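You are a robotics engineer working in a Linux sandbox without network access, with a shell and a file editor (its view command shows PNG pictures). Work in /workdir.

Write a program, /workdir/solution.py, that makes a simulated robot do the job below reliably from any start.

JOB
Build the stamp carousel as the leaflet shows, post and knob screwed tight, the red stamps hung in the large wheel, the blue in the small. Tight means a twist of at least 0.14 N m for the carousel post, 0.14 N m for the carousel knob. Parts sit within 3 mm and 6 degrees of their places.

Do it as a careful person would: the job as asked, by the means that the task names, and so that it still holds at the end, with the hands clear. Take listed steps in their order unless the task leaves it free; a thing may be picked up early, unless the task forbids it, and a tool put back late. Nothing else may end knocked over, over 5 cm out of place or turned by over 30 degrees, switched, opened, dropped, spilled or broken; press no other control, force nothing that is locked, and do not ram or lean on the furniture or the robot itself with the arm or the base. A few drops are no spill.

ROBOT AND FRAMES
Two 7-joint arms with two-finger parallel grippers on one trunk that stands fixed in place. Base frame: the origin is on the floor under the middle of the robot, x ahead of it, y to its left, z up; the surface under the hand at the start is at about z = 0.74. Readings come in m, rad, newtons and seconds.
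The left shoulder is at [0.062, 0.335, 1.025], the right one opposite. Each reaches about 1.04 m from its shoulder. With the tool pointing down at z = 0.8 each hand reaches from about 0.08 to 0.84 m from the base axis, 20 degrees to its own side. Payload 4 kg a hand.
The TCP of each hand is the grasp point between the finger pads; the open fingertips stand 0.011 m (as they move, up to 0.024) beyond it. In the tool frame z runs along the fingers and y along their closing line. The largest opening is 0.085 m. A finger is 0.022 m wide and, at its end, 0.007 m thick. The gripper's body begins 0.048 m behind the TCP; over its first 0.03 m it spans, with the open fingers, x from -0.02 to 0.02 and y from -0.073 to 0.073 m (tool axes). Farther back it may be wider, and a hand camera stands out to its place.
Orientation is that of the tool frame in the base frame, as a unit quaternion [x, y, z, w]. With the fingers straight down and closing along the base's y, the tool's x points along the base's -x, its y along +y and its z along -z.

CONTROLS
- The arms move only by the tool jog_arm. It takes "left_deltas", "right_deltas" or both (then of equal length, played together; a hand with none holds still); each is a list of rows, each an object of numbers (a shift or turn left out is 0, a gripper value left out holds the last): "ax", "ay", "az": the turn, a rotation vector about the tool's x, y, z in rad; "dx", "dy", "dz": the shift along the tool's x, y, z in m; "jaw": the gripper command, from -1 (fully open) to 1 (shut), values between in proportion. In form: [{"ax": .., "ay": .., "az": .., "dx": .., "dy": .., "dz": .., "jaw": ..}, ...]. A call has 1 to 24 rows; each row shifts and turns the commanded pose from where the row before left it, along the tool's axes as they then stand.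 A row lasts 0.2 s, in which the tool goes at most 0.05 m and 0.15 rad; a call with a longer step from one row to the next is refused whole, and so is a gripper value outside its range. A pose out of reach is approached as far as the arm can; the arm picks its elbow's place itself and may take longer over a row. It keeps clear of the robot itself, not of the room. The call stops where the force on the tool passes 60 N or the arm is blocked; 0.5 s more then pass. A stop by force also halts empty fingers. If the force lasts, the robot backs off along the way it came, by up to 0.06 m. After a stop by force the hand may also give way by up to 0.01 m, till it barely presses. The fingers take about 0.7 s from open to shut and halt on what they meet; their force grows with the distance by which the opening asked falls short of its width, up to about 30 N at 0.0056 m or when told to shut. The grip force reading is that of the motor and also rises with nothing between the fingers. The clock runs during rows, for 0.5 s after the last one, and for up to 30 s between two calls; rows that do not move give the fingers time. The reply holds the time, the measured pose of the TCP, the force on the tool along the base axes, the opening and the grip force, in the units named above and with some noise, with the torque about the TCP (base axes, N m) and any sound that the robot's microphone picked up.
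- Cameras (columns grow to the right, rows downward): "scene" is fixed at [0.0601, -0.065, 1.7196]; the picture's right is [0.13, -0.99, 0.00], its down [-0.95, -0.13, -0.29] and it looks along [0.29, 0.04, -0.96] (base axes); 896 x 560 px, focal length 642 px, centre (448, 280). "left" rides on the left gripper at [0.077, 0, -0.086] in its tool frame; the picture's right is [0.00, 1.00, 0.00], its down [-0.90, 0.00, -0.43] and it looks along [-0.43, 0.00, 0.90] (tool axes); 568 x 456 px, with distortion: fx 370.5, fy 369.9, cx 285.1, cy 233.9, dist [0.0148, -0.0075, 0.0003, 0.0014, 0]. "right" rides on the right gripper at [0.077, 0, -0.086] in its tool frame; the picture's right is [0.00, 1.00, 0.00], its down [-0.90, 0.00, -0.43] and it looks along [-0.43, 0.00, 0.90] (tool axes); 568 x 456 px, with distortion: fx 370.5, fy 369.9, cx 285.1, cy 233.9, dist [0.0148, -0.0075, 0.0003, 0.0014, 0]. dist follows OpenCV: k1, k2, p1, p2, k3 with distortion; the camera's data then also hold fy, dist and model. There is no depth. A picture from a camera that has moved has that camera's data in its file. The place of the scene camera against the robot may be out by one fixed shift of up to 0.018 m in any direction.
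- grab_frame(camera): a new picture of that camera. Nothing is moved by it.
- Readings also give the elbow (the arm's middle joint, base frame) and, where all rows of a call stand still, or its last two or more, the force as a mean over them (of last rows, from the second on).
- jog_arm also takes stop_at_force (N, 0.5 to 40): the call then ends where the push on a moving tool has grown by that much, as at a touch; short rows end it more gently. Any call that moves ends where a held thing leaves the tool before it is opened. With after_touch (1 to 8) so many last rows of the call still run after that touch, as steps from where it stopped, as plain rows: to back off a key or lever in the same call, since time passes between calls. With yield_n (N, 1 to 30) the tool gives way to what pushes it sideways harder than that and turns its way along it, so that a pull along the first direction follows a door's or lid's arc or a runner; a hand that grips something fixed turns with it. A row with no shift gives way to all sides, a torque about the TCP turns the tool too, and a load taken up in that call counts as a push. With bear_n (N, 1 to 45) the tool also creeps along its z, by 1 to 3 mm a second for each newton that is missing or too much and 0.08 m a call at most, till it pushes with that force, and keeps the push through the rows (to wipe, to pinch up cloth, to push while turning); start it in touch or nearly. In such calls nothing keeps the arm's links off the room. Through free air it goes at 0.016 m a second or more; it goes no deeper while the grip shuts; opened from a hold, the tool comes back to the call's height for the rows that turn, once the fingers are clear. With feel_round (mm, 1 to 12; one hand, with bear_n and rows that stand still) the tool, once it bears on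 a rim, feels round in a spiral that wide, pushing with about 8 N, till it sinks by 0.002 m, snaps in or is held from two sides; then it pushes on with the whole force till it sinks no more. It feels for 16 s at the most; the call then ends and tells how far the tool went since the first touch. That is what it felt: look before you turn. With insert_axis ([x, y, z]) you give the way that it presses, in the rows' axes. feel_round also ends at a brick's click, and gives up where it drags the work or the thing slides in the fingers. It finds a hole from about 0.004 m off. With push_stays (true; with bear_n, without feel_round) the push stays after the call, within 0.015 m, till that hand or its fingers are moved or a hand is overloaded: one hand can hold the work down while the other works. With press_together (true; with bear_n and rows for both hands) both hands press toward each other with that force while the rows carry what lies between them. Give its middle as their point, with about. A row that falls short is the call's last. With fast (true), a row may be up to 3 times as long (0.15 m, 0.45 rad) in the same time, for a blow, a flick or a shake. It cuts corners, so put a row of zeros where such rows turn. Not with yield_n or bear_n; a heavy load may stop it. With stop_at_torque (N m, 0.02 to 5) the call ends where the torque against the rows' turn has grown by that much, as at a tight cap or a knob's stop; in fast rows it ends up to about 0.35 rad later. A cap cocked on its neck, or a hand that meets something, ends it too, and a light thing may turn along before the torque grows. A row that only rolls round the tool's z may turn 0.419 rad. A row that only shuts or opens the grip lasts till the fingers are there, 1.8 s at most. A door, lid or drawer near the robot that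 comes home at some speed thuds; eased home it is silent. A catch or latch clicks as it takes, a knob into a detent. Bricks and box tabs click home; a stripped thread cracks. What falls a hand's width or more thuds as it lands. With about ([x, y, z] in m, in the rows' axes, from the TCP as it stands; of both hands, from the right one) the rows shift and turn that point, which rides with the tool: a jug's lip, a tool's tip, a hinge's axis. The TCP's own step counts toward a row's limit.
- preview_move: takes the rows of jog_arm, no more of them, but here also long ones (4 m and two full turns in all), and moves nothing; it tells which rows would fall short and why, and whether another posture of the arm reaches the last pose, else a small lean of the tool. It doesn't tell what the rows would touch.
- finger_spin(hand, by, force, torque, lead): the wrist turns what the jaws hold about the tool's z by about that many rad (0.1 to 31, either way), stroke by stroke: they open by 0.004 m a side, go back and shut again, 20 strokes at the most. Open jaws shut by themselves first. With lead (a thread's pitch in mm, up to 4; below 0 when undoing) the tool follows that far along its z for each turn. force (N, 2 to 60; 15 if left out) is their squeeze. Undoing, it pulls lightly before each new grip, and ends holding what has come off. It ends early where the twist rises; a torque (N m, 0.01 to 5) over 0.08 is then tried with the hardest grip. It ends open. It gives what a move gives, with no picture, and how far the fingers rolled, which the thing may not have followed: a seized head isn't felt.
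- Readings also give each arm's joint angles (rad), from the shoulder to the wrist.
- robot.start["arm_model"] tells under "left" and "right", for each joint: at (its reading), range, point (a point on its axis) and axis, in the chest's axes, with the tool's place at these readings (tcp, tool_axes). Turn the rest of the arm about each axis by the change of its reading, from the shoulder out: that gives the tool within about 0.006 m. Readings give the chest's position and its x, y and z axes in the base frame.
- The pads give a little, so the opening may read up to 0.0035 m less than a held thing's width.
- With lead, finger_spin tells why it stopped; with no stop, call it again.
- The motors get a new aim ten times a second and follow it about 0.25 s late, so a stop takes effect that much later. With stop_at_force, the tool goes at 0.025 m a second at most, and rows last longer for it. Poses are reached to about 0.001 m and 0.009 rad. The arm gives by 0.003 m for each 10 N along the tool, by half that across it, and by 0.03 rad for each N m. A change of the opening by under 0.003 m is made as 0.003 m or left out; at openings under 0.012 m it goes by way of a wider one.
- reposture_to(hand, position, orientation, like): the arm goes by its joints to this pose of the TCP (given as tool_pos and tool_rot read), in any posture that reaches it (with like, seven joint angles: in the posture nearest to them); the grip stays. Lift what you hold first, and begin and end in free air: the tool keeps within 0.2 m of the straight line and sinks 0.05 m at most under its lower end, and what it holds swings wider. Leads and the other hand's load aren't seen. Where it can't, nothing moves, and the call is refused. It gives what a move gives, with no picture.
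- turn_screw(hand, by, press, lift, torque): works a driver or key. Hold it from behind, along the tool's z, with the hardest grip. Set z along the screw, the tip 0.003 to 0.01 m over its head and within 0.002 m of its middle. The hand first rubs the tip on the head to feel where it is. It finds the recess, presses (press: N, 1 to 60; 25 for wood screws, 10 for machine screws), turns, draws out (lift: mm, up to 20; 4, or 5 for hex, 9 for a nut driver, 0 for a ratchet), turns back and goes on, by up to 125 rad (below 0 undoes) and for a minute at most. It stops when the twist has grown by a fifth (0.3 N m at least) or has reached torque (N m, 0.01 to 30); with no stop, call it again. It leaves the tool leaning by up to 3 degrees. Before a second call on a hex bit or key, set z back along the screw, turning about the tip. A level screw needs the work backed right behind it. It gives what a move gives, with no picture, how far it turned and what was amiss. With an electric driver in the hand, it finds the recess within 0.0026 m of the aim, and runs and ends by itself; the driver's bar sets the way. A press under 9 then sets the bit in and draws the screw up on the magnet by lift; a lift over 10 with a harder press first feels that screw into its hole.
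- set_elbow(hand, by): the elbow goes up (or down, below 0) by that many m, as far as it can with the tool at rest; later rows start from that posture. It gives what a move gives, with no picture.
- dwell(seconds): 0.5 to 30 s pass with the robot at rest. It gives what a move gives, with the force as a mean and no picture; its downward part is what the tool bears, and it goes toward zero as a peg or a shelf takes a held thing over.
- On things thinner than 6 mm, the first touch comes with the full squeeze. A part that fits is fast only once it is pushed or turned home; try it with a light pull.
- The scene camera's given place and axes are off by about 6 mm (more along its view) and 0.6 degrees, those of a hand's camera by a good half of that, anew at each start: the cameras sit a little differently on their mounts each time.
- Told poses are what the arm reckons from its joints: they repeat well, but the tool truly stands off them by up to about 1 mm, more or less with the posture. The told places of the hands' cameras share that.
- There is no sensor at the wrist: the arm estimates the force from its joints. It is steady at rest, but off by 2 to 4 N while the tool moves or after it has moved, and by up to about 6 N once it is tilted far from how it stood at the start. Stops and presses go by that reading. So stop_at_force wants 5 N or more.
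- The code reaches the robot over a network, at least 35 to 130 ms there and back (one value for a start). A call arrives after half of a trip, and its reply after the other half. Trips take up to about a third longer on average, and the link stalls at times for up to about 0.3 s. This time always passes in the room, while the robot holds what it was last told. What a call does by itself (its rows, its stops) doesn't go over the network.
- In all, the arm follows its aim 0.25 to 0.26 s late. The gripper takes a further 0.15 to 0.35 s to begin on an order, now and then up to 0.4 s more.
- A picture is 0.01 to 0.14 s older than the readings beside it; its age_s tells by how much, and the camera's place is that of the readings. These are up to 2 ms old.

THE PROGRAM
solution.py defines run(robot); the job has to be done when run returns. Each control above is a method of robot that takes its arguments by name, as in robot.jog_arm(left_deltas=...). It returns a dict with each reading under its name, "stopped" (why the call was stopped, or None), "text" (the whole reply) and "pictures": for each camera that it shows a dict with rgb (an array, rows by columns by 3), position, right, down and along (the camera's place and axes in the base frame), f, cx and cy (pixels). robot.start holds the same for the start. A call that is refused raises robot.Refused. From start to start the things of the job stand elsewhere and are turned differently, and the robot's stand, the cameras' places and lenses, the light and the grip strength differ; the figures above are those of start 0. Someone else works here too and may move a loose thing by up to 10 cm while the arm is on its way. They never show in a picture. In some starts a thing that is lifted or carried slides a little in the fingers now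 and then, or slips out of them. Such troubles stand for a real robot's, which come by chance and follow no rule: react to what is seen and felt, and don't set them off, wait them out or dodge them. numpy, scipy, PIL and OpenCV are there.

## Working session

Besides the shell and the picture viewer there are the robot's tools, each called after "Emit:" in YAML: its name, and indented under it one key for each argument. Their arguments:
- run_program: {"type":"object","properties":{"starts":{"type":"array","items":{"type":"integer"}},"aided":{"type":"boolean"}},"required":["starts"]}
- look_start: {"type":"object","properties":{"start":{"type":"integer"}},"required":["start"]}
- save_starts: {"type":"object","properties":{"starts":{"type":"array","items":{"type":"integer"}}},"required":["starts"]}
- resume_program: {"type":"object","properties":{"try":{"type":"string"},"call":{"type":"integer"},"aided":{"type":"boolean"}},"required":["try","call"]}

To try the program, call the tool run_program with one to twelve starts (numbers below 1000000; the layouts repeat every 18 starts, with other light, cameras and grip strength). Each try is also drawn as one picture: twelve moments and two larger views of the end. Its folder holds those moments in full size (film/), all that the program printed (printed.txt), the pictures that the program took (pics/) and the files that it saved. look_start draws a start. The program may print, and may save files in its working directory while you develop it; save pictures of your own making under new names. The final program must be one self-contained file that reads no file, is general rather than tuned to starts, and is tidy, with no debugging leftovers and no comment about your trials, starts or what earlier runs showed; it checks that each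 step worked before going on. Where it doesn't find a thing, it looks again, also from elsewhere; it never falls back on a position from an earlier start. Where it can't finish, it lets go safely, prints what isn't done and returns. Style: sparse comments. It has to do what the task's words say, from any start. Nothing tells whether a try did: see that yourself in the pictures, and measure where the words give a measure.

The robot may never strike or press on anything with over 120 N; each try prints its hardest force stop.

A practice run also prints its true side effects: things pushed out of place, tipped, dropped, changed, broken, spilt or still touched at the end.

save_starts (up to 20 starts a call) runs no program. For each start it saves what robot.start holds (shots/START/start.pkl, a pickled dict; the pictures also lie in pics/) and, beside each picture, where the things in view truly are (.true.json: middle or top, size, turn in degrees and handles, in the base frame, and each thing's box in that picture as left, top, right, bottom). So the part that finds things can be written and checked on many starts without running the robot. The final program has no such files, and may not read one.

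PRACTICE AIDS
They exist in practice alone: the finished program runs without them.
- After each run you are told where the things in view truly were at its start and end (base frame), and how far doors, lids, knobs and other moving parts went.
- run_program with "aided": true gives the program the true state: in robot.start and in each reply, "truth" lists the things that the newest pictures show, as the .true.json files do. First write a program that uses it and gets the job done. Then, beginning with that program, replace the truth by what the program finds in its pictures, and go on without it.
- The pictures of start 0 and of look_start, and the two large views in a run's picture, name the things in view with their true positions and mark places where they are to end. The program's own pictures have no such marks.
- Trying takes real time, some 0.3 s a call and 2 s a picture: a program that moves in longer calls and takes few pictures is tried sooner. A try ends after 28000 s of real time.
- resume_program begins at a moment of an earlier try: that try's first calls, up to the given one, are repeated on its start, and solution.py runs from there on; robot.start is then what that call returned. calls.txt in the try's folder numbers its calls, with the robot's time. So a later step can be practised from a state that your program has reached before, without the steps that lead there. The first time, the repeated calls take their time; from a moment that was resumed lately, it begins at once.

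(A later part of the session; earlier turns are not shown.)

View /workdir/view/m0.png

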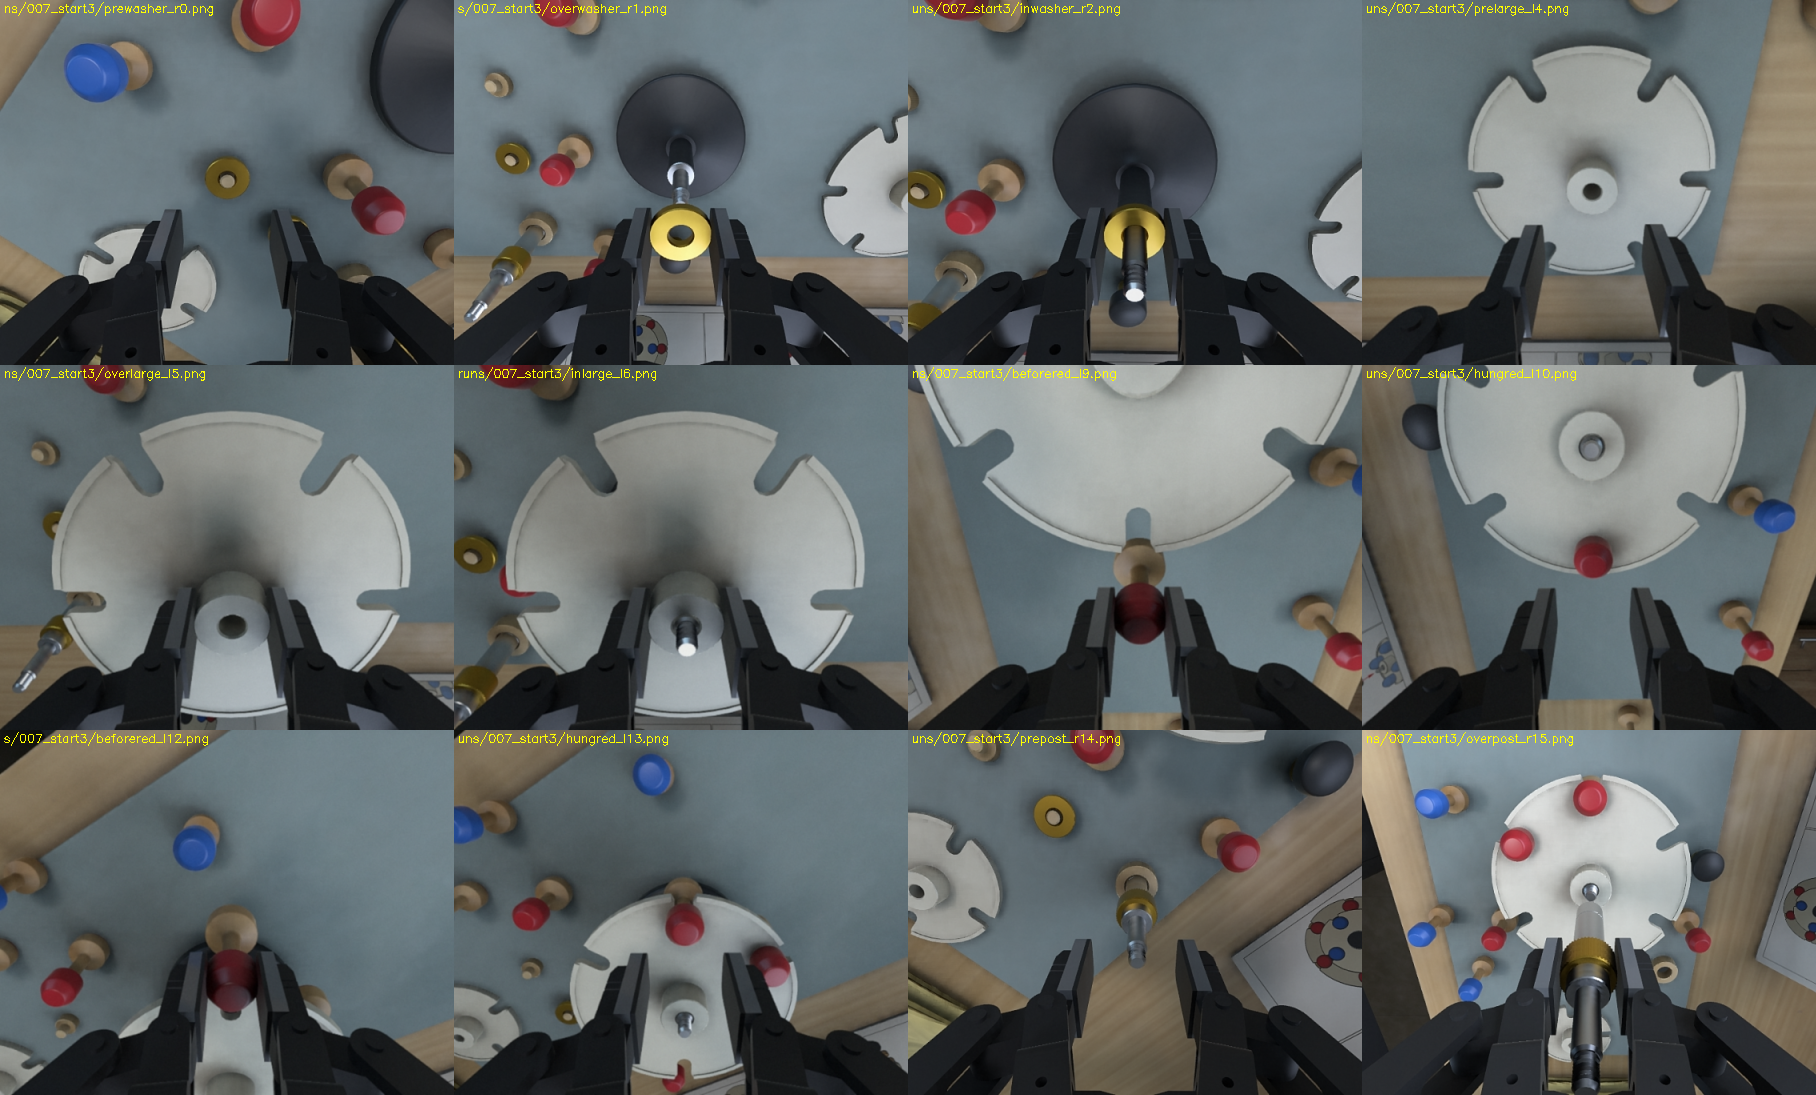

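```bash
cd /workdir; ls; ls dev runs; cat dev/v0.py; cat dev/meas.py
```

```text
crop.py
dev
mont.py
pics
runs
shots
solution.py
start0
t1.py
t2.py
t3.py
t4.py
view
dev:
e1.py
e2.py
e3.py
e4.py
meas.py
v0.py
x_kin.py
x_lib.py
x_lib2.py

runs:
002_start2
003_start0
004_start0
005_start3
006_start3
007_start3
import numpy as np, cv2, pickle, glob, re
from scipy.spatial.transform import Rotation as Rot
from scipy.ndimage import gaussian_filter1d
np.set_printoptions(precision=3, suppress=True, linewidth=200)
MM=1e-3
def rv(v): return Rot.from_rotvec(v).as_matrix()
def rz(a): return rv([0,0,a])
def unit(v): return v/(np.linalg.norm(v,axis=-1,keepdims=True)+1e-12)
TINT={'red':(1,-1,0),'blue':(-1,0,1),'wood':(1,0,-1),'brass':(.5,.5,-1),'light':(.4,.3,.3),'dark':(-.3,-.35,-.35),'mat':(-1,0,1),'steel':(0,0,0)}
TINTS=np.array(list(TINT.values()),float); TID={k:i for i,k in enumerate(TINT)}
class View:
    def __init__(s,P,eye):
        s.img=P['rgb'].astype(np.float32); s.P=P
        s.C0=np.array(P['position']); s.R0=Rot.from_matrix(np.array([P['right'],P['down'],P['along']])).as_matrix()
        s.f=np.array([P['f'],P.get('fy',P['f'])]); s.c=np.array([P['cx'],P['cy']]); s.dist=np.array(P.get('dist',np.zeros(5)))
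        s.eye=eye; s.off=np.zeros(6); s.update()
    def update(s):
        e=s.eye+s.off
        s.C=s.C0+s.R0.T@e[:3]; s.R=rv(e[3:]).T@s.R0
    def project(s,P):
        c=(P-s.C)@s.R.T; z=np.maximum(c[...,2],1e-3); x,y=c[...,0]/z,c[...,1]/z
        k1,k2,p1,p2,k3=s.dist; r=np.minimum(x*x+y*y,2.0); g=1+r*(k1+r*(k2+r*k3))
        return np.stack([x*g+2*p1*x*y+p2*(r+2*x*x),y*g+p1*(r+2*y*y)+2*p2*x*y],-1)*s.f+s.c+PIX
    def ray(s,uv):
        K=np.array([[s.f[0],0,s.c[0]+PIX],[0,s.f[1],s.c[1]+PIX],[0,0,1]])
        xy=cv2.undistortPoints(np.array(uv,float).reshape(-1,1,2),K,s.dist).reshape(-1,2)
        return unit(np.c_[xy,np.ones(len(xy))]@s.R)
    def hit(s,uv,z):
        d=s.ray(uv); return s.C+d*((z-s.C[2])/d[:,2])[:,None]
PIX=-0.5
def revolve(prof,cam,step):
    prof=np.array(prof,float)*MM
    p=np.r_[[[0,prof[0,1]]],prof,[[0,prof[-1,1]]]]
    d=unit(np.diff(p,axis=0)); n=np.c_[d[:,1],-d[:,0]]
    D,a0=np.hypot(cam[0],cam[1])+1e-9,np.arctan2(cam[1],cam[0])
    out=[]
    for i in range(1,len(p)-1):
        r,z=p[i]; m=max(12,int(2*np.pi*r/step)); a=np.arange(m)*2*np.pi/m
        fa,fb=[n[j,0]*(D*np.cos(a)-r)+n[j,1]*(cam[2]-z)>0 for j in (i-1,i)]
        a=a[fa!=fb]+a0; c,s_,o=np.cos(a),np.sin(a),0*a; nn=n[i-1]+n[i]
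        out.append(np.c_[r*c,r*s_,z+o,-s_,c,o,nn[0]*c,nn[0]*s_,nn[1]+o])
        if i<len(p)-2 and n[i,0]>0.05:
            k=(n[i,0]*r-n[i,1]*(cam[2]-z))/(n[i,0]*D)
            if abs(k)<1:
                L=np.linalg.norm(p[i+1]-p[i]); sinv=np.sqrt(max(1-(d[i,1]*(cam[2]-z)/np.hypot(D,cam[2]-z))**2,0.01))
                m=max(1,int(L*sinv/step)); t=(np.arange(m)+.5)/m
                q=p[i]+t[:,None]*(p[i+1]-p[i]); o=0*t
                for a in (a0+np.arccos(k),a0-np.arccos(k)):
                    c,s_=np.cos(a),np.sin(a)
                    out.append(np.c_[q[:,0]*c,q[:,0]*s_,q[:,1],d[i,0]*c+o,d[i,0]*s_+o,d[i,1]+o,n[i,0]*c+o,n[i,0]*s_+o,n[i,1]+o])
    return np.vstack(out)
def ring(r,z,step):
    m=max(12,int(2*np.pi*r*MM/step)); a=np.arange(m)*2*np.pi/m; c,s_,o=np.cos(a),np.sin(a),0*a
    return np.c_[r*MM*c,r*MM*s_,z*MM+o,-s_,c,o,c,s_,o]
def edges(view,uv,nrm,tint,reach):
    t=np.arange(-reach-4,reach+4.01,0.5); tan=nrm[:,::-1]*[1,-1]
    prof=0
    for k in (-1,0,1):
        g=((uv+k*tan)[:,None]+t[None,:,None]*nrm[:,None]).astype(np.float32)
        prof=prof+cv2.remap(view.img,g[...,0],g[...,1],cv2.INTER_LINEAR,borderMode=cv2.BORDER_REPLICATE)/3
    lg=-gaussian_filter1d(np.log(prof+12),2,axis=1,order=1)
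    w=TINTS[tint]; score=np.einsum('ntc,nc->nt',lg,w)
    free=~w.any(1); score[free]=np.linalg.norm(lg[free],axis=2)*0.5
    i=np.argmax(score*np.exp(-0.5*(t/reach)**2)*(abs(t)<=reach),1); n=np.arange(len(uv))
    lin=gaussian_filter1d(prof,2,axis=1,order=1)
    g=np.einsum('ntc,nc->nt',lin,unit(lin[n,i]))
    j=np.clip(i[:,None]+np.arange(-3,4),1,len(t)-2); j=j[n,np.argmax(g[n[:,None],j],1)]
    a,b,c=g[n,j-1],g[n,j],g[n,j+1]
    off=t[j]+0.25*np.clip((a-c)/np.minimum(a-2*b+c,-1e-6),-1,1)
    return off,np.clip((score[n,i]-0.008)/0.02,0,1)*(b>=a)*(b>=c)
def blocked(P,cam,r,z0,z1):
    d=cam-P; dz=np.where(abs(d[:,2])<1e-9,1e-9,d[:,2])
    ta,tb=(z0-P[:,2])/dz,(z1-P[:,2])/dz; lo,hi=np.maximum(np.minimum(ta,tb),0),np.minimum(np.maximum(ta,tb),1)
    t=np.clip(-(P[:,:2]*d[:,:2]).sum(1)/((d[:,:2]**2).sum(1)+1e-12),lo,hi)
    return (lo<hi)&(np.linalg.norm(P[:,:2]+t[:,None]*d[:,:2],axis=1)<r)
exec(open('dev/v0.py').read())
from scipy.optimize import least_squares
# shape parameters (mm)
S=dict(LR=75,SR=52.5,plate=5,rim=6.5,hub=14,hubz=22,bore=5.5,sw=5.5,Ls=61,Ss=38.5,
 hr=11,hz0=43,hz1=55,hr2=7,hz2=62,nr=4.5,fr=14,fb=12,fz0=2,fz1=12,fz2=15,
 wr=14,wz0=8,wz1=13,br=53.5,bz=8,bz2=20,br2=11,cr=8,cz=80,pr=5,pz=108,tr=4,tz=120,
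 kr=15,kz0=13,kz1=26,kr2=10,kz2=31,kir=8,qr0=12.5,qz0=52,qz1=68,qr=8,qz2=75,qz3=103,qz4=114,cupr=16,cupz=12,
 mx0=-165,mx1=115,my0=-300,my1=300)
def pieces(kind,S):
    g=type('g',(),S)
    if kind in('red','blue'):
        f=g.fr if kind=='red' else g.fb
        return [(kind,[(g.hr,g.hz0),(g.hr,g.hz1),(g.hr2,g.hz2)]),('wood',[(g.nr,g.fz2),(g.nr,g.hz0)]),('wood',[(f,g.fz0),(f,g.fz1),(g.nr,g.fz2)])]
    if kind=='washer': return [('brass',[(g.wr,g.wz0),(g.wr,g.wz1)])]
    if kind=='base': return [('dark',[(g.br,0),(g.br,g.bz),(g.br2,g.bz2)]),('steel',[(g.cr,g.bz2),(g.cr,g.cz)]),('steel',[(g.pr,g.cz),(g.pr,g.pz)]),('steel',[(g.tr,g.pz),(g.tr,g.tz)])]
    if kind=='knob': return [('dark',[(g.kr,g.kz0),(g.kr,g.kz1),(g.kr2,g.kz2),(1,33)]),('brass',[(g.kir,0),(g.kir,g.kz0)])]
    if kind=='post': return [('wood',[(g.cupr,0),(g.cupr,g.cupz)]),('steel',[(g.qr,g.cupz),(g.qr,g.qz0)]),('brass',[(g.qr0,g.qz0),(g.qr0,g.qz1)]),('steel',[(g.qr,g.qz1),(g.qr,g.qz2)]),('steel',[(g.pr,g.qz2),(g.pr,g.qz3)]),('steel',[(g.tr,g.qz3),(g.tr,g.qz4)])]
    if kind in('large','small'): return [('steel',[(g.hub,g.plate),(g.hub,g.hubz)])]
    return []
def outline(kind,S,cam,step):
    g=type('g',(),S); ps=pieces(kind,S); out=[]
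    for i,(m,p) in enumerate(ps):
        e=revolve(p,cam,step); out.append((e,m,i))
    if kind in('large','small'):
        R,n,s=(g.LR,6,g.Ls) if kind=='large' else (g.SR,4,g.Ss)
        e=ring(R,g.rim,step); a=np.arctan2(e[:,1],e[:,0]); e=e[abs((a+np.pi/n)%(2*np.pi/n)-np.pi/n)>9/R]
        u=np.linspace(np.pi/2,3*np.pi/2,9); o=0*u
        sl=[np.c_[(s+g.sw*np.cos(u))*MM,g.sw*np.sin(u)*MM,g.plate*MM+o,-np.sin(u),np.cos(u),o,-np.cos(u),-np.sin(u),o]]
        x=np.linspace(s+2,R-5,4); o=0*x
        sl+=[np.c_[x*MM,k*g.sw*MM+o,g.plate*MM+o,1+o,o,o,o,-k+o,o] for k in(-1,1)]
        sl=np.vstack(sl)
        e=np.vstack([e]+[(sl.reshape(-1,3)@rz(k*2*np.pi/n).T).reshape(-1,9) for k in range(n)])
        e=e[(unit(cam-e[:,:3])*e[:,6:]).sum(1)<0.03]
        out+=[(e,'light',-1),(ring(g.bore,g.hubz,step),'dark',0)]
    if kind=='mat':
        es=[]
        for ax,val,sg in((0,g.mx0,-1),(0,g.mx1,1),(1,g.my0,-1),(1,g.my1,1)):
            t=np.arange(-290,290,8) if ax==0 else np.arange(-155,105,8); e=np.zeros((len(t),9)); e[:,ax]=val*MM; e[:,1-ax]=t*MM; e[:,4-ax]=1; e[:,6+ax]=sg; es.append(e)
        e=np.vstack(es); out.append((e[(unit(cam-e[:,:3])*e[:,6:]).sum(1)<0.03],'mat',-1))
    return out
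def finger_mask(v):
    m=np.zeros(v.img.shape[:2],np.uint8); w=v.P['w']/2
    for k in(-1,1):
        for (x,y0,y1,z0,z1) in((.013,w-.002,w+.014,-.03,.026-0.013*(w/.0425)**2),(.022,w-.01,.075,-.06,-.015)):
            c=np.array([[a,k*b,d] for a in(-x,x) for b in(y0,y1) for d in(z0,z1)])@v.P['tR'].T+v.P['tp']
            cv2.fillConvexPoly(m,cv2.convexHull(np.round(v.project(c)).astype(np.int32)),1)
    return cv2.dilate(m,np.ones((15,15)))
def contour(v,b,bodies,S):
    cam=(v.C-b['o'])@b['R']; step=3*np.linalg.norm(cam)/v.f[0]
    E,T,G,K=[],[],[],[]
    for gi,(e,m,i) in enumerate(outline(b['kind'],S,cam,step)):
        E.append(e); T+= [TID[m]]*len(e); G+=[i]*len(e); K+=[gi]*len(e)
    E=np.vstack(E);T=np.array(T);G=np.array(G);K=np.array(K)
    P=E[:,:3]@b['R'].T+b['o']; uv=v.project(P); h,w=v.img.shape[:2]
    ok=(uv[:,0]>6)&(uv[:,0]<w-6)&(uv[:,1]>6)&(uv[:,1]<h-10)&((P-v.C)@v.R[2]>0.03)&(np.linalg.norm(P-v.C,axis=1)<0.5)
    if not ok.any(): return None
    ok[ok]=v.mask[uv[ok,1].astype(int),uv[ok,0].astype(int)]==0
    for o in bodies:
        Pl=(P-o['o'])@o['R']; cl=(v.C-o['o'])@o['R']
        for i,(m,p) in enumerate(pieces(o['kind'],S)):
            p=np.array(p)*MM; mg=0.0007 if o is b else 0.002
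            ok&=~(blocked(Pl,cl,p[:,0].max()+mg,p[0,1]-mg/2,(p[-1,1] if m!='dark' else p[1,1])+mg/2)&~((G==i)&(o is b)))
    if ok.sum()<4: return None
    E,T,P,uv,K=E[ok],T[ok],P[ok],uv[ok],K[ok]
    tn=unit(v.project(P+1e-4*E[:,3:6]@b['R'].T)-uv); n=tn[:,::-1]*[1,-1]
    n*=np.sign(((v.project(P+1e-4*E[:,6:]@b['R'].T)-uv)*n).sum(1))[:,None]
    return P,uv,n,T,E,K,step
def shape_jac(v,b,c,S,names):
    P,uv,n,T,E,K,step=c; cam=(v.C-b['o'])@b['R']; J=np.zeros((len(P),len(names)))
    o0=outline(b['kind'],S,cam,step)
    for k,nm in enumerate(names):
        if nm not in USES[b['kind']]: continue
        S2=dict(S); S2[nm]+=1e-3; o1=outline(b['kind'],S2,cam,step)
        for gi in set(K):
            a,bb=o0[gi][0],o1[gi][0]
            if a.shape!=bb.shape or np.array_equal(a,bb): continue
            m=K==gi; idx=np.argmin(np.linalg.norm(E[m,None,:3]-a[None,:,:3],axis=2),1)
            J[m,k]=np.clip(((v.project(bb[idx,:3]@b['R'].T+b['o'])-uv[m])*n[m]).sum(1)/1e-3,-6,6)
    return J
st='hr hz0 hz1 hr2 hz2 nr fz0 fz1 fz2 '; wh='plate rim hub hubz bore sw '
USES={k:v.split() for k,v in dict(red=st+'fr',blue=st+'fb',washer='wr wz0 wz1',base='br bz bz2 cr cz pr pz tr tz',knob='kr kz0 kz1 kr2 kz2 kir',post='qr0 qz0 qz1 qr qz2 qz3 qz4 cupr cupz pr tr',large=wh+'LR Ls',small=wh+'SR Ss',mat='mx0 mx1 my0 my1').items()}
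def adjust(views,bodies,eyes,S,names,sched,so=(0.0004,0.0007)):
    S0=dict(S); nb,nv=len(bodies),len(views); N=6*nb+6*nv+12+len(names); oe=6*nb+6*nv
    for reach in sched:
        rows=[]
        for vi,v in enumerate(views):
            v.draw=[]
            for bi,b in enumerate(bodies):
                c=contour(v,b,bodies,S)
                if c is None: continue
                P,uv,n,T=c[:4]; off,w=edges(v,uv,n,T,reach); v.draw.append((uv,n,off,w))
                g=np.stack([((v.project(P+1e-5*a)-uv)*n).sum(1)/1e-5 for a in np.eye(3)],1)
                J=np.zeros((len(P),N)); J[:,6*bi:6*bi+6]=np.c_[g,np.cross(P-b['o'],g)]
                jc=-np.c_[g@v.R.T,np.cross(P-v.C,g)@v.R.T]
                J[:,6*nb+6*vi:6*nb+6*vi+6]=jc; k=oe+6*(v.eye is eyes[1]); J[:,k:k+6]=jc
                if names: J[:,oe+12:]=shape_jac(v,b,c,S,names)
                rows.append((J,off,w*np.where(T==TID['steel'],0.3,1)))
        J,r,w=[np.concatenate(x) for x in zip(*rows)]
        sig=np.r_[np.concatenate([b['sig'] for b in bodies]),np.tile(np.repeat(so,3),nv),np.tile(np.repeat([.004,.008],3),2),np.full(len(names),3.)]
        cur=np.r_[np.concatenate([b.setdefault('d',np.zeros(6)) for b in bodies]),np.concatenate([v.off for v in views]),eyes[0],eyes[1],[S[k]-S0[k] for k in names]]
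        x=np.zeros(N)
        for c in np.geomspace(reach,max(0.4,reach/6),4):
            ww=w/(1+((r-J@x)/c)**2)**2/0.8**2
            H=(J.T*ww)@J+np.diag(1/sig**2); x=np.linalg.solve(H,J.T@(ww*r)-cur/sig**2)
        for bi,b in enumerate(bodies):
            d=x[6*bi:6*bi+6]; b['o']=b['o']+d[:3]; b['R']=rv(d[3:])@b['R']; b['d']+=d
        eyes[0]+=x[oe:oe+6]; eyes[1]+=x[oe+6:oe+12]
        for vi,v in enumerate(views): v.off+=x[6*nb+6*vi:6*nb+6*vi+6]; v.update()
        for k,nm in enumerate(names): S[nm]+=x[oe+12+k]
        print(reach,len(r),'med',np.median(abs(r[w>.5])).round(2),eyes[0]*1000,eyes[1]*1000)
    return np.sqrt(np.diag(np.linalg.inv(H)))[oe+12:]
def draw(v,s=3):
    im=cv2.resize(v.img[...,::-1].astype(np.uint8),None,fx=s,fy=s,interpolation=cv2.INTER_CUBIC)
    for uv,n,off,w in v.draw:
        for p,q,ww in zip(uv,uv+n*off[:,None],w):
            p=np.round((p+.5)*s-.5).astype(int); im[max(p[1],0):p[1]+2,max(p[0],0):p[0]+2]=(0,255,0) if ww>.3 else (255,0,255)
    return im
def load(d,pat='*_[lr]*.pkl'):
    eyes=[np.zeros(6),np.zeros(6)]; views=[]
    for f in sorted(glob.glob(d+pat),key=lambda f:int(re.findall(r'(\d+).pkl',f)[0])):
        P=pickle.load(open(f,'rb')); left=(f.split('_')[-1][0]=='l') if 'start3' in d else int(re.findall(r'(\d+).pkl',f)[0])>=12
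        v=View(P,eyes[0 if left else 1]); v.mask=finger_mask(v); v.name=f.split('/')[-1][:-4]; views.append(v)
    return views,eyes
def truth_bodies(n,base):
    import json; T={}
    for c in('scene','left','right'):
        for t in json.load(open(f'shots/{n}/pics/000_{c}.true.json'))['things']: T[tuple(t['centre'])]=t
    B=[]; sg=[.002,.002,1e-5,1e-5,1e-5,1e-5]
    for t in T.values():
        k=[x for x in('red','blue','washer','large','small','post','knob') if x in t['name']][0]
        if t['tilt']: continue
        z=t['foot_top_z'][0] if k!='washer' else .749
        B.append(dict(kind=k,o=np.r_[t['centre'][:2],z],R=rz(np.radians(t['yaw'])),sig=np.array(sg[:5]+[.05 if k in('large','small') else 1e-5]),true=t['centre']))
    B.append(dict(kind='base',o=np.r_[base,.749],R=np.eye(3),sig=np.array([.005,.005]+sg[2:]),true=base))
    B.append(dict(kind='mat',o=np.r_[base,.749],R=np.eye(3),sig=np.array(sg[2:3]*5+[.01]),true=base))
    return B
```

```bash
cd /workdir; cat dev/x_lib2.py dev/x_kin.py dev/e4.py; cat mont.py crop.py
```

```text
import pickle
import numpy as np
import cv2
from scipy.spatial.transform import Rotation as Rot
np.set_printoptions(precision=2, suppress=True, linewidth=200)
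DOWN = np.diag([-1.0, 1.0, -1.0]); UP = np.array([0, 0, 1.0])
def rv(v): return Rot.from_rotvec(v).as_matrix()
def rz(a): return rv([0, 0, a])
def jaw_for(w): return float(np.clip(1 - 2 * w / 0.085, -1, 1))
def note(r): return ' | '.join(l for l in r['text'].split('\n') if not l.startswith(('time', 'left_', 'right_', 'chest', 'left joints', 'right joints')))
class Arm:
    k = 0
    def __init__(s, robot, side):
        s.robot, s.side = robot, side
        s.take(robot.start); s.sync()
    def sync(s): s.cp, s.cR = s.p.copy(), s.R.copy()
    def take(s, r):
        s.r = r
        s.p = np.array(r[s.side + '_tool_pos']); s.R = Rot.from_quat(r[s.side + '_tool_rot']).as_matrix()
        s.q = np.array(r[s.side + '_joint angles']); s.f = np.array(r[s.side + '_force']); s.w = r[s.side + '_opening']
        if note(r): print('   NOTE', note(r))
        return r
    def jog(s, rows, **k):
        return s.take(s.robot.jog_arm(**{s.side + '_deltas': rows}, **k))
    def move(s, p, R=None, step=0.045, jaw=None, tag='', **k):
        p = np.array(p, float); R = s.cR if R is None else R
        p0, R0 = s.cp, s.cR
        w = Rot.from_matrix(R0.T @ R).as_rotvec()
        n = int(max(1, np.ceil(np.linalg.norm(p - p0) / step), np.ceil(np.linalg.norm(w) / 0.14)))
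        rows = []
        for i in range(n):
            d = (R0 @ rv(w * i / n)).T @ (p - p0) / n
            rows.append(dict(zip(('dx', 'dy', 'dz', 'ax', 'ay', 'az'), map(float, [*d, *(w / n)]))))
            if jaw is not None: rows[-1]['jaw'] = jaw_for(jaw)
        for i in range(0, len(rows), 24):
            r = s.jog(rows[i:i + 24], **k)
            if r['stopped']: break
        s.cp, s.cR = p, R
        e = s.p - p; a = Rot.from_matrix(s.R @ R.T).as_rotvec()
        if r['stopped'] or np.linalg.norm(e) > 0.003: s.sync()
        if tag or np.linalg.norm(e) > 0.003: print(f'{tag} {s.side[0]} t={r["time"]:.1f} to {p*1000} err {e*1000} ang {a*1000} f {s.f} w {s.w}')
        return r
    def fine(s, p, tol=0.0004):
        p = np.array(p, float); aim = p.copy(); s.move(aim); es = []
        for i in range(5):
            e = p - s.p; es.append(e * 1000)
            if np.hypot(*e[:2]) < tol: break
            aim = aim + e * [0.7, 0.7, 0]
            d = s.cR.T @ (aim - s.cp)
            s.jog([dict(dx=d[0], dy=d[1], dz=d[2] - 0.005), {}, dict(dz=0.005)]); s.cp = aim.copy()
        print('  fine', *[e[:2] for e in es])
    def grip(s, w):
        s.jog([{'jaw': jaw_for(w)}]); print('  grip', w, s.w, s.r[s.side + '_grasp_force'], s.f)
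    def pic(s, name, cam=None):
        cam = cam or s.side
        r = s.robot.grab_frame(camera=cam)
        P = dict(r['pictures'][cam], tp=s.p, tR=s.R, q=s.q, w=s.w, truth=r.get('truth'))
        name = f'{name}_{cam[0]}{Arm.k}'; Arm.k += 1
        pickle.dump(P, open(name + '.pkl', 'wb')); cv2.imwrite(name + '.png', P['rgb'][..., ::-1])
        return r.get('truth')
def near(T, name, p):
    return min([t for t in T if name in t['name']] or [None], key=lambda t: np.linalg.norm(np.array(t['centre'])[:2] - p[:2]) if t else 0)
class Chain:
    def __init__(s, model, chest):
        s.q0 = np.array(model['at']); s.lim = np.array(model['range'])
        s.pt = np.array(model['point']) + chest; s.ax = np.array(model['axis']); s.ax /= np.linalg.norm(s.ax, axis=1)[:, None]
        s.tcp = np.array(model['tcp']) + chest; s.R = Rot.from_matrix(np.array(model['tool_axes']).T).as_matrix()
    def fk(s, q):
        Rs = Rot.from_rotvec(s.ax * (q - s.q0)[:, None]).as_matrix()
        R, t = np.eye(3), np.zeros(3); pts, axs = [], []
        for i in range(7):
            p = R @ s.pt[i] + t; pts.append(p); axs.append(R @ s.ax[i])
            R = R @ Rs[i]; t = p - R @ s.pt[i]
        return R @ s.tcp + t, R @ s.R, np.array(pts), np.array(axs)
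    def ik(s, p, R, q, it=60):
        q = np.array(q, float)
        for k in range(it):
            p1, R1, pts, axs = s.fk(q)
            e = np.r_[p - p1, 0.3 * Rot.from_matrix(R @ R1.T).as_rotvec()]
            if np.linalg.norm(e) < 2e-4: return q
            J = np.c_[np.cross(axs, p1 - pts), 0.3 * axs].T
            free = np.ones(7)
            for _ in range(2):
                Jf = J * free
                dq = Jf.T @ np.linalg.solve(Jf @ Jf.T + 1e-4 * np.eye(6), e)
                hit = ((q <= s.lim[:, 0] + 0.101) & (dq < 0)) | ((q >= s.lim[:, 1] - 0.101) & (dq > 0))
                if not hit.any(): break
                free[hit] = 0
            q = np.clip(q + dq * min(1, 0.4 / (abs(dq).max() + 1e-9)), s.lim[:, 0] + 0.1, s.lim[:, 1] - 0.1)
        return None
B = np.array([0.523, 0.060, 0.749]); HI = 1.0
def fetch(a, xy, ztip, w, yaw, name):
    a.move([*a.cp[:2], max(a.cp[2], HI)])
    a.move([*xy, a.cp[2]], rz(yaw) @ DOWN, jaw=w + 0.012)
    a.move([*xy, ztip + 0.024 + 0.06]); a.pic('pre' + name)
    a.move([*xy, ztip + 0.024], step=0.02, tag='down')
    a.grip(0)
    a.move([*xy, ztip + 0.024 + 0.04], step=0.015)
    a.move([*xy, HI + 0.06], tag='lifted')
def onpin(a, zrest, ztop, below, yaw, name, w):
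    a.move([*B[:2], a.cp[2]], rz(yaw) @ DOWN)
    a.move([*B[:2], ztop + below + 0.02]); T = a.pic('over' + name); print(near(T, name, B))
    a.fine([*B[:2], ztop + below + 0.004])
    a.move([a.cp[0], a.cp[1], zrest + below - 0.003], step=0.003, stop_at_force=8, tag='insert')
    T = a.pic('in' + name); print(near(T, name, B))
    a.grip(w + 0.01)
    a.move(a.cp + 0.05 * UP); T = a.pic('left' + name); print(near(T, name, B))
def screw(a, zrest, ztop, below, yaw, name, w):
    a.move([*B[:2], a.cp[2]], rz(yaw) @ DOWN)
    a.move([*B[:2], ztop + below + 0.02]); T = a.pic('over' + name); print(near(T, name, B))
    a.fine([*B[:2], ztop + below + 0.004])
    a.move([a.cp[0], a.cp[1], zrest + below - 0.003], step=0.002, stop_at_force=6, tag='touch')
    T = a.pic('in' + name); print(near(T, name, B))
    for i in range(10):
        r = a.take(a.robot.finger_spin(hand=a.side, by=6.28, force=15, torque=0.2, lead=1.25)); a.sync()
        print('spin', r['time'], a.p * 1000, a.f, a.r[a.side + '_torque'], a.w, {k: v for k, v in r.items() if not k.startswith(('left_', 'right_', 'chest', 'text', 'truth'))})
        T = a.pic('spin' + name); print(near(T, name, B))
        if 'twist' in note(r) or 'torque' in note(r) or 'tight' in note(r): break
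    a.grip(w + 0.01)
    a.move(a.cp + 0.06 * UP); a.pic('left' + name)
def hang(a, ang, r, R, ztop, yaw, name):
    d = np.array([np.cos(ang), np.sin(ang), 0]); z = ztop + 0.024 + 0.002
    at = lambda rr, dz: np.r_[B[:2] + rr * d[:2], z + dz]
    a.move([*at(R + 0.02, 0)[:2], a.cp[2]], rz(yaw) @ DOWN)
    a.move(at(R + 0.02, 0.01)); T = a.pic('before' + name)
    a.move(at(r, 0.01), step=0.006, tag='slid')
    a.move(at(r, 0.001), step=0.004, tag='lowered')
    a.grip(0.032); a.move(at(r, 0.05)); T = a.pic('hung' + name); print(near(T, name, a.p), near(T, 'large' if r > 0.05 else 'small', B))
def run(robot):
    L, R = Arm(robot, 'left'), Arm(robot, 'right')
    L.move([0.35, 0.42, 1.08])
    fetch(R, B[:2] + [-0.045, -0.145], 0.7535, 0.028, -np.pi / 4, 'washer')
    onpin(R, 0.829, 0.869, 0.0205, 0, 'washer', 0.028)
    R.move([*R.cp[:2], 1.05]); R.move([0.35, -0.35, 1.08])
    fetch(L, [0.571, 0.27], 0.756, 0.03, 0, 'large')
    onpin(L, 0.834, 0.869, 0.031, 0, 'large', 0.03)
    for xy, zf, ang, yaw in (([0.468, 0.299], 0.749, np.pi / 2, np.pi / 2), ([0.379, 0.229], 0.749, 5 * np.pi / 6, -np.pi / 6)):
        fetch(L, xy, zf + 0.046, 0.022, 0, 'red')
        hang(L, ang, 0.06, 0.075, 0.839, yaw, 'red')
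    L.move([*L.cp[:2], 1.05]); L.move([0.35, 0.42, 1.08], DOWN)
    fetch(R, B[:2] + [0.09, -0.14], 0.749 + 0.049, 0.025, -np.pi / 4, 'post')
    screw(R, 0.857, 0.869, 0.073, -np.pi / 2, 'post', 0.025)
import sys, cv2, numpy as np
def mont(files, cols, out, scale=1.0, crop=None, label=True):
    ims=[]
    for f in files:
        im=cv2.imread(f) if isinstance(f,str) else f
        if crop: im=im[crop[1]:crop[3],crop[0]:crop[2]]
        im=cv2.resize(im,None,fx=scale,fy=scale,interpolation=cv2.INTER_AREA if scale<1 else cv2.INTER_CUBIC)
        if label and isinstance(f,str): cv2.putText(im,f[-30:],(3,12),0,0.4,(0,255,255),1)
        ims.append(im)
    h=max(i.shape[0] for i in ims); w=max(i.shape[1] for i in ims)
    rows=(len(ims)+cols-1)//cols
    M=np.zeros((rows*h,cols*w,3),np.uint8)
    for k,i in enumerate(ims):
        r,c=divmod(k,cols); M[r*h:r*h+i.shape[0],c*w:c*w+i.shape[1]]=i
    cv2.imwrite(out,M)
if __name__=='__main__':
    mont(sys.argv[4:],int(sys.argv[2]),sys.argv[1],float(sys.argv[3]))
import cv2, numpy as np
from mont import mont
def crop(f,cx,cy,w,h,s,rot=False,gain=1.0):
    im=cv2.imread(f) if isinstance(f,str) else f
    M=np.float32([[s,0,w*s/2-cx*s],[0,s,h*s/2-cy*s]])
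    o=cv2.warpAffine(im,M,(int(w*s),int(h*s)),flags=cv2.INTER_CUBIC)
    o=np.clip(o*gain,0,255).astype(np.uint8)
    return o[::-1,::-1].copy() if rot else o
```

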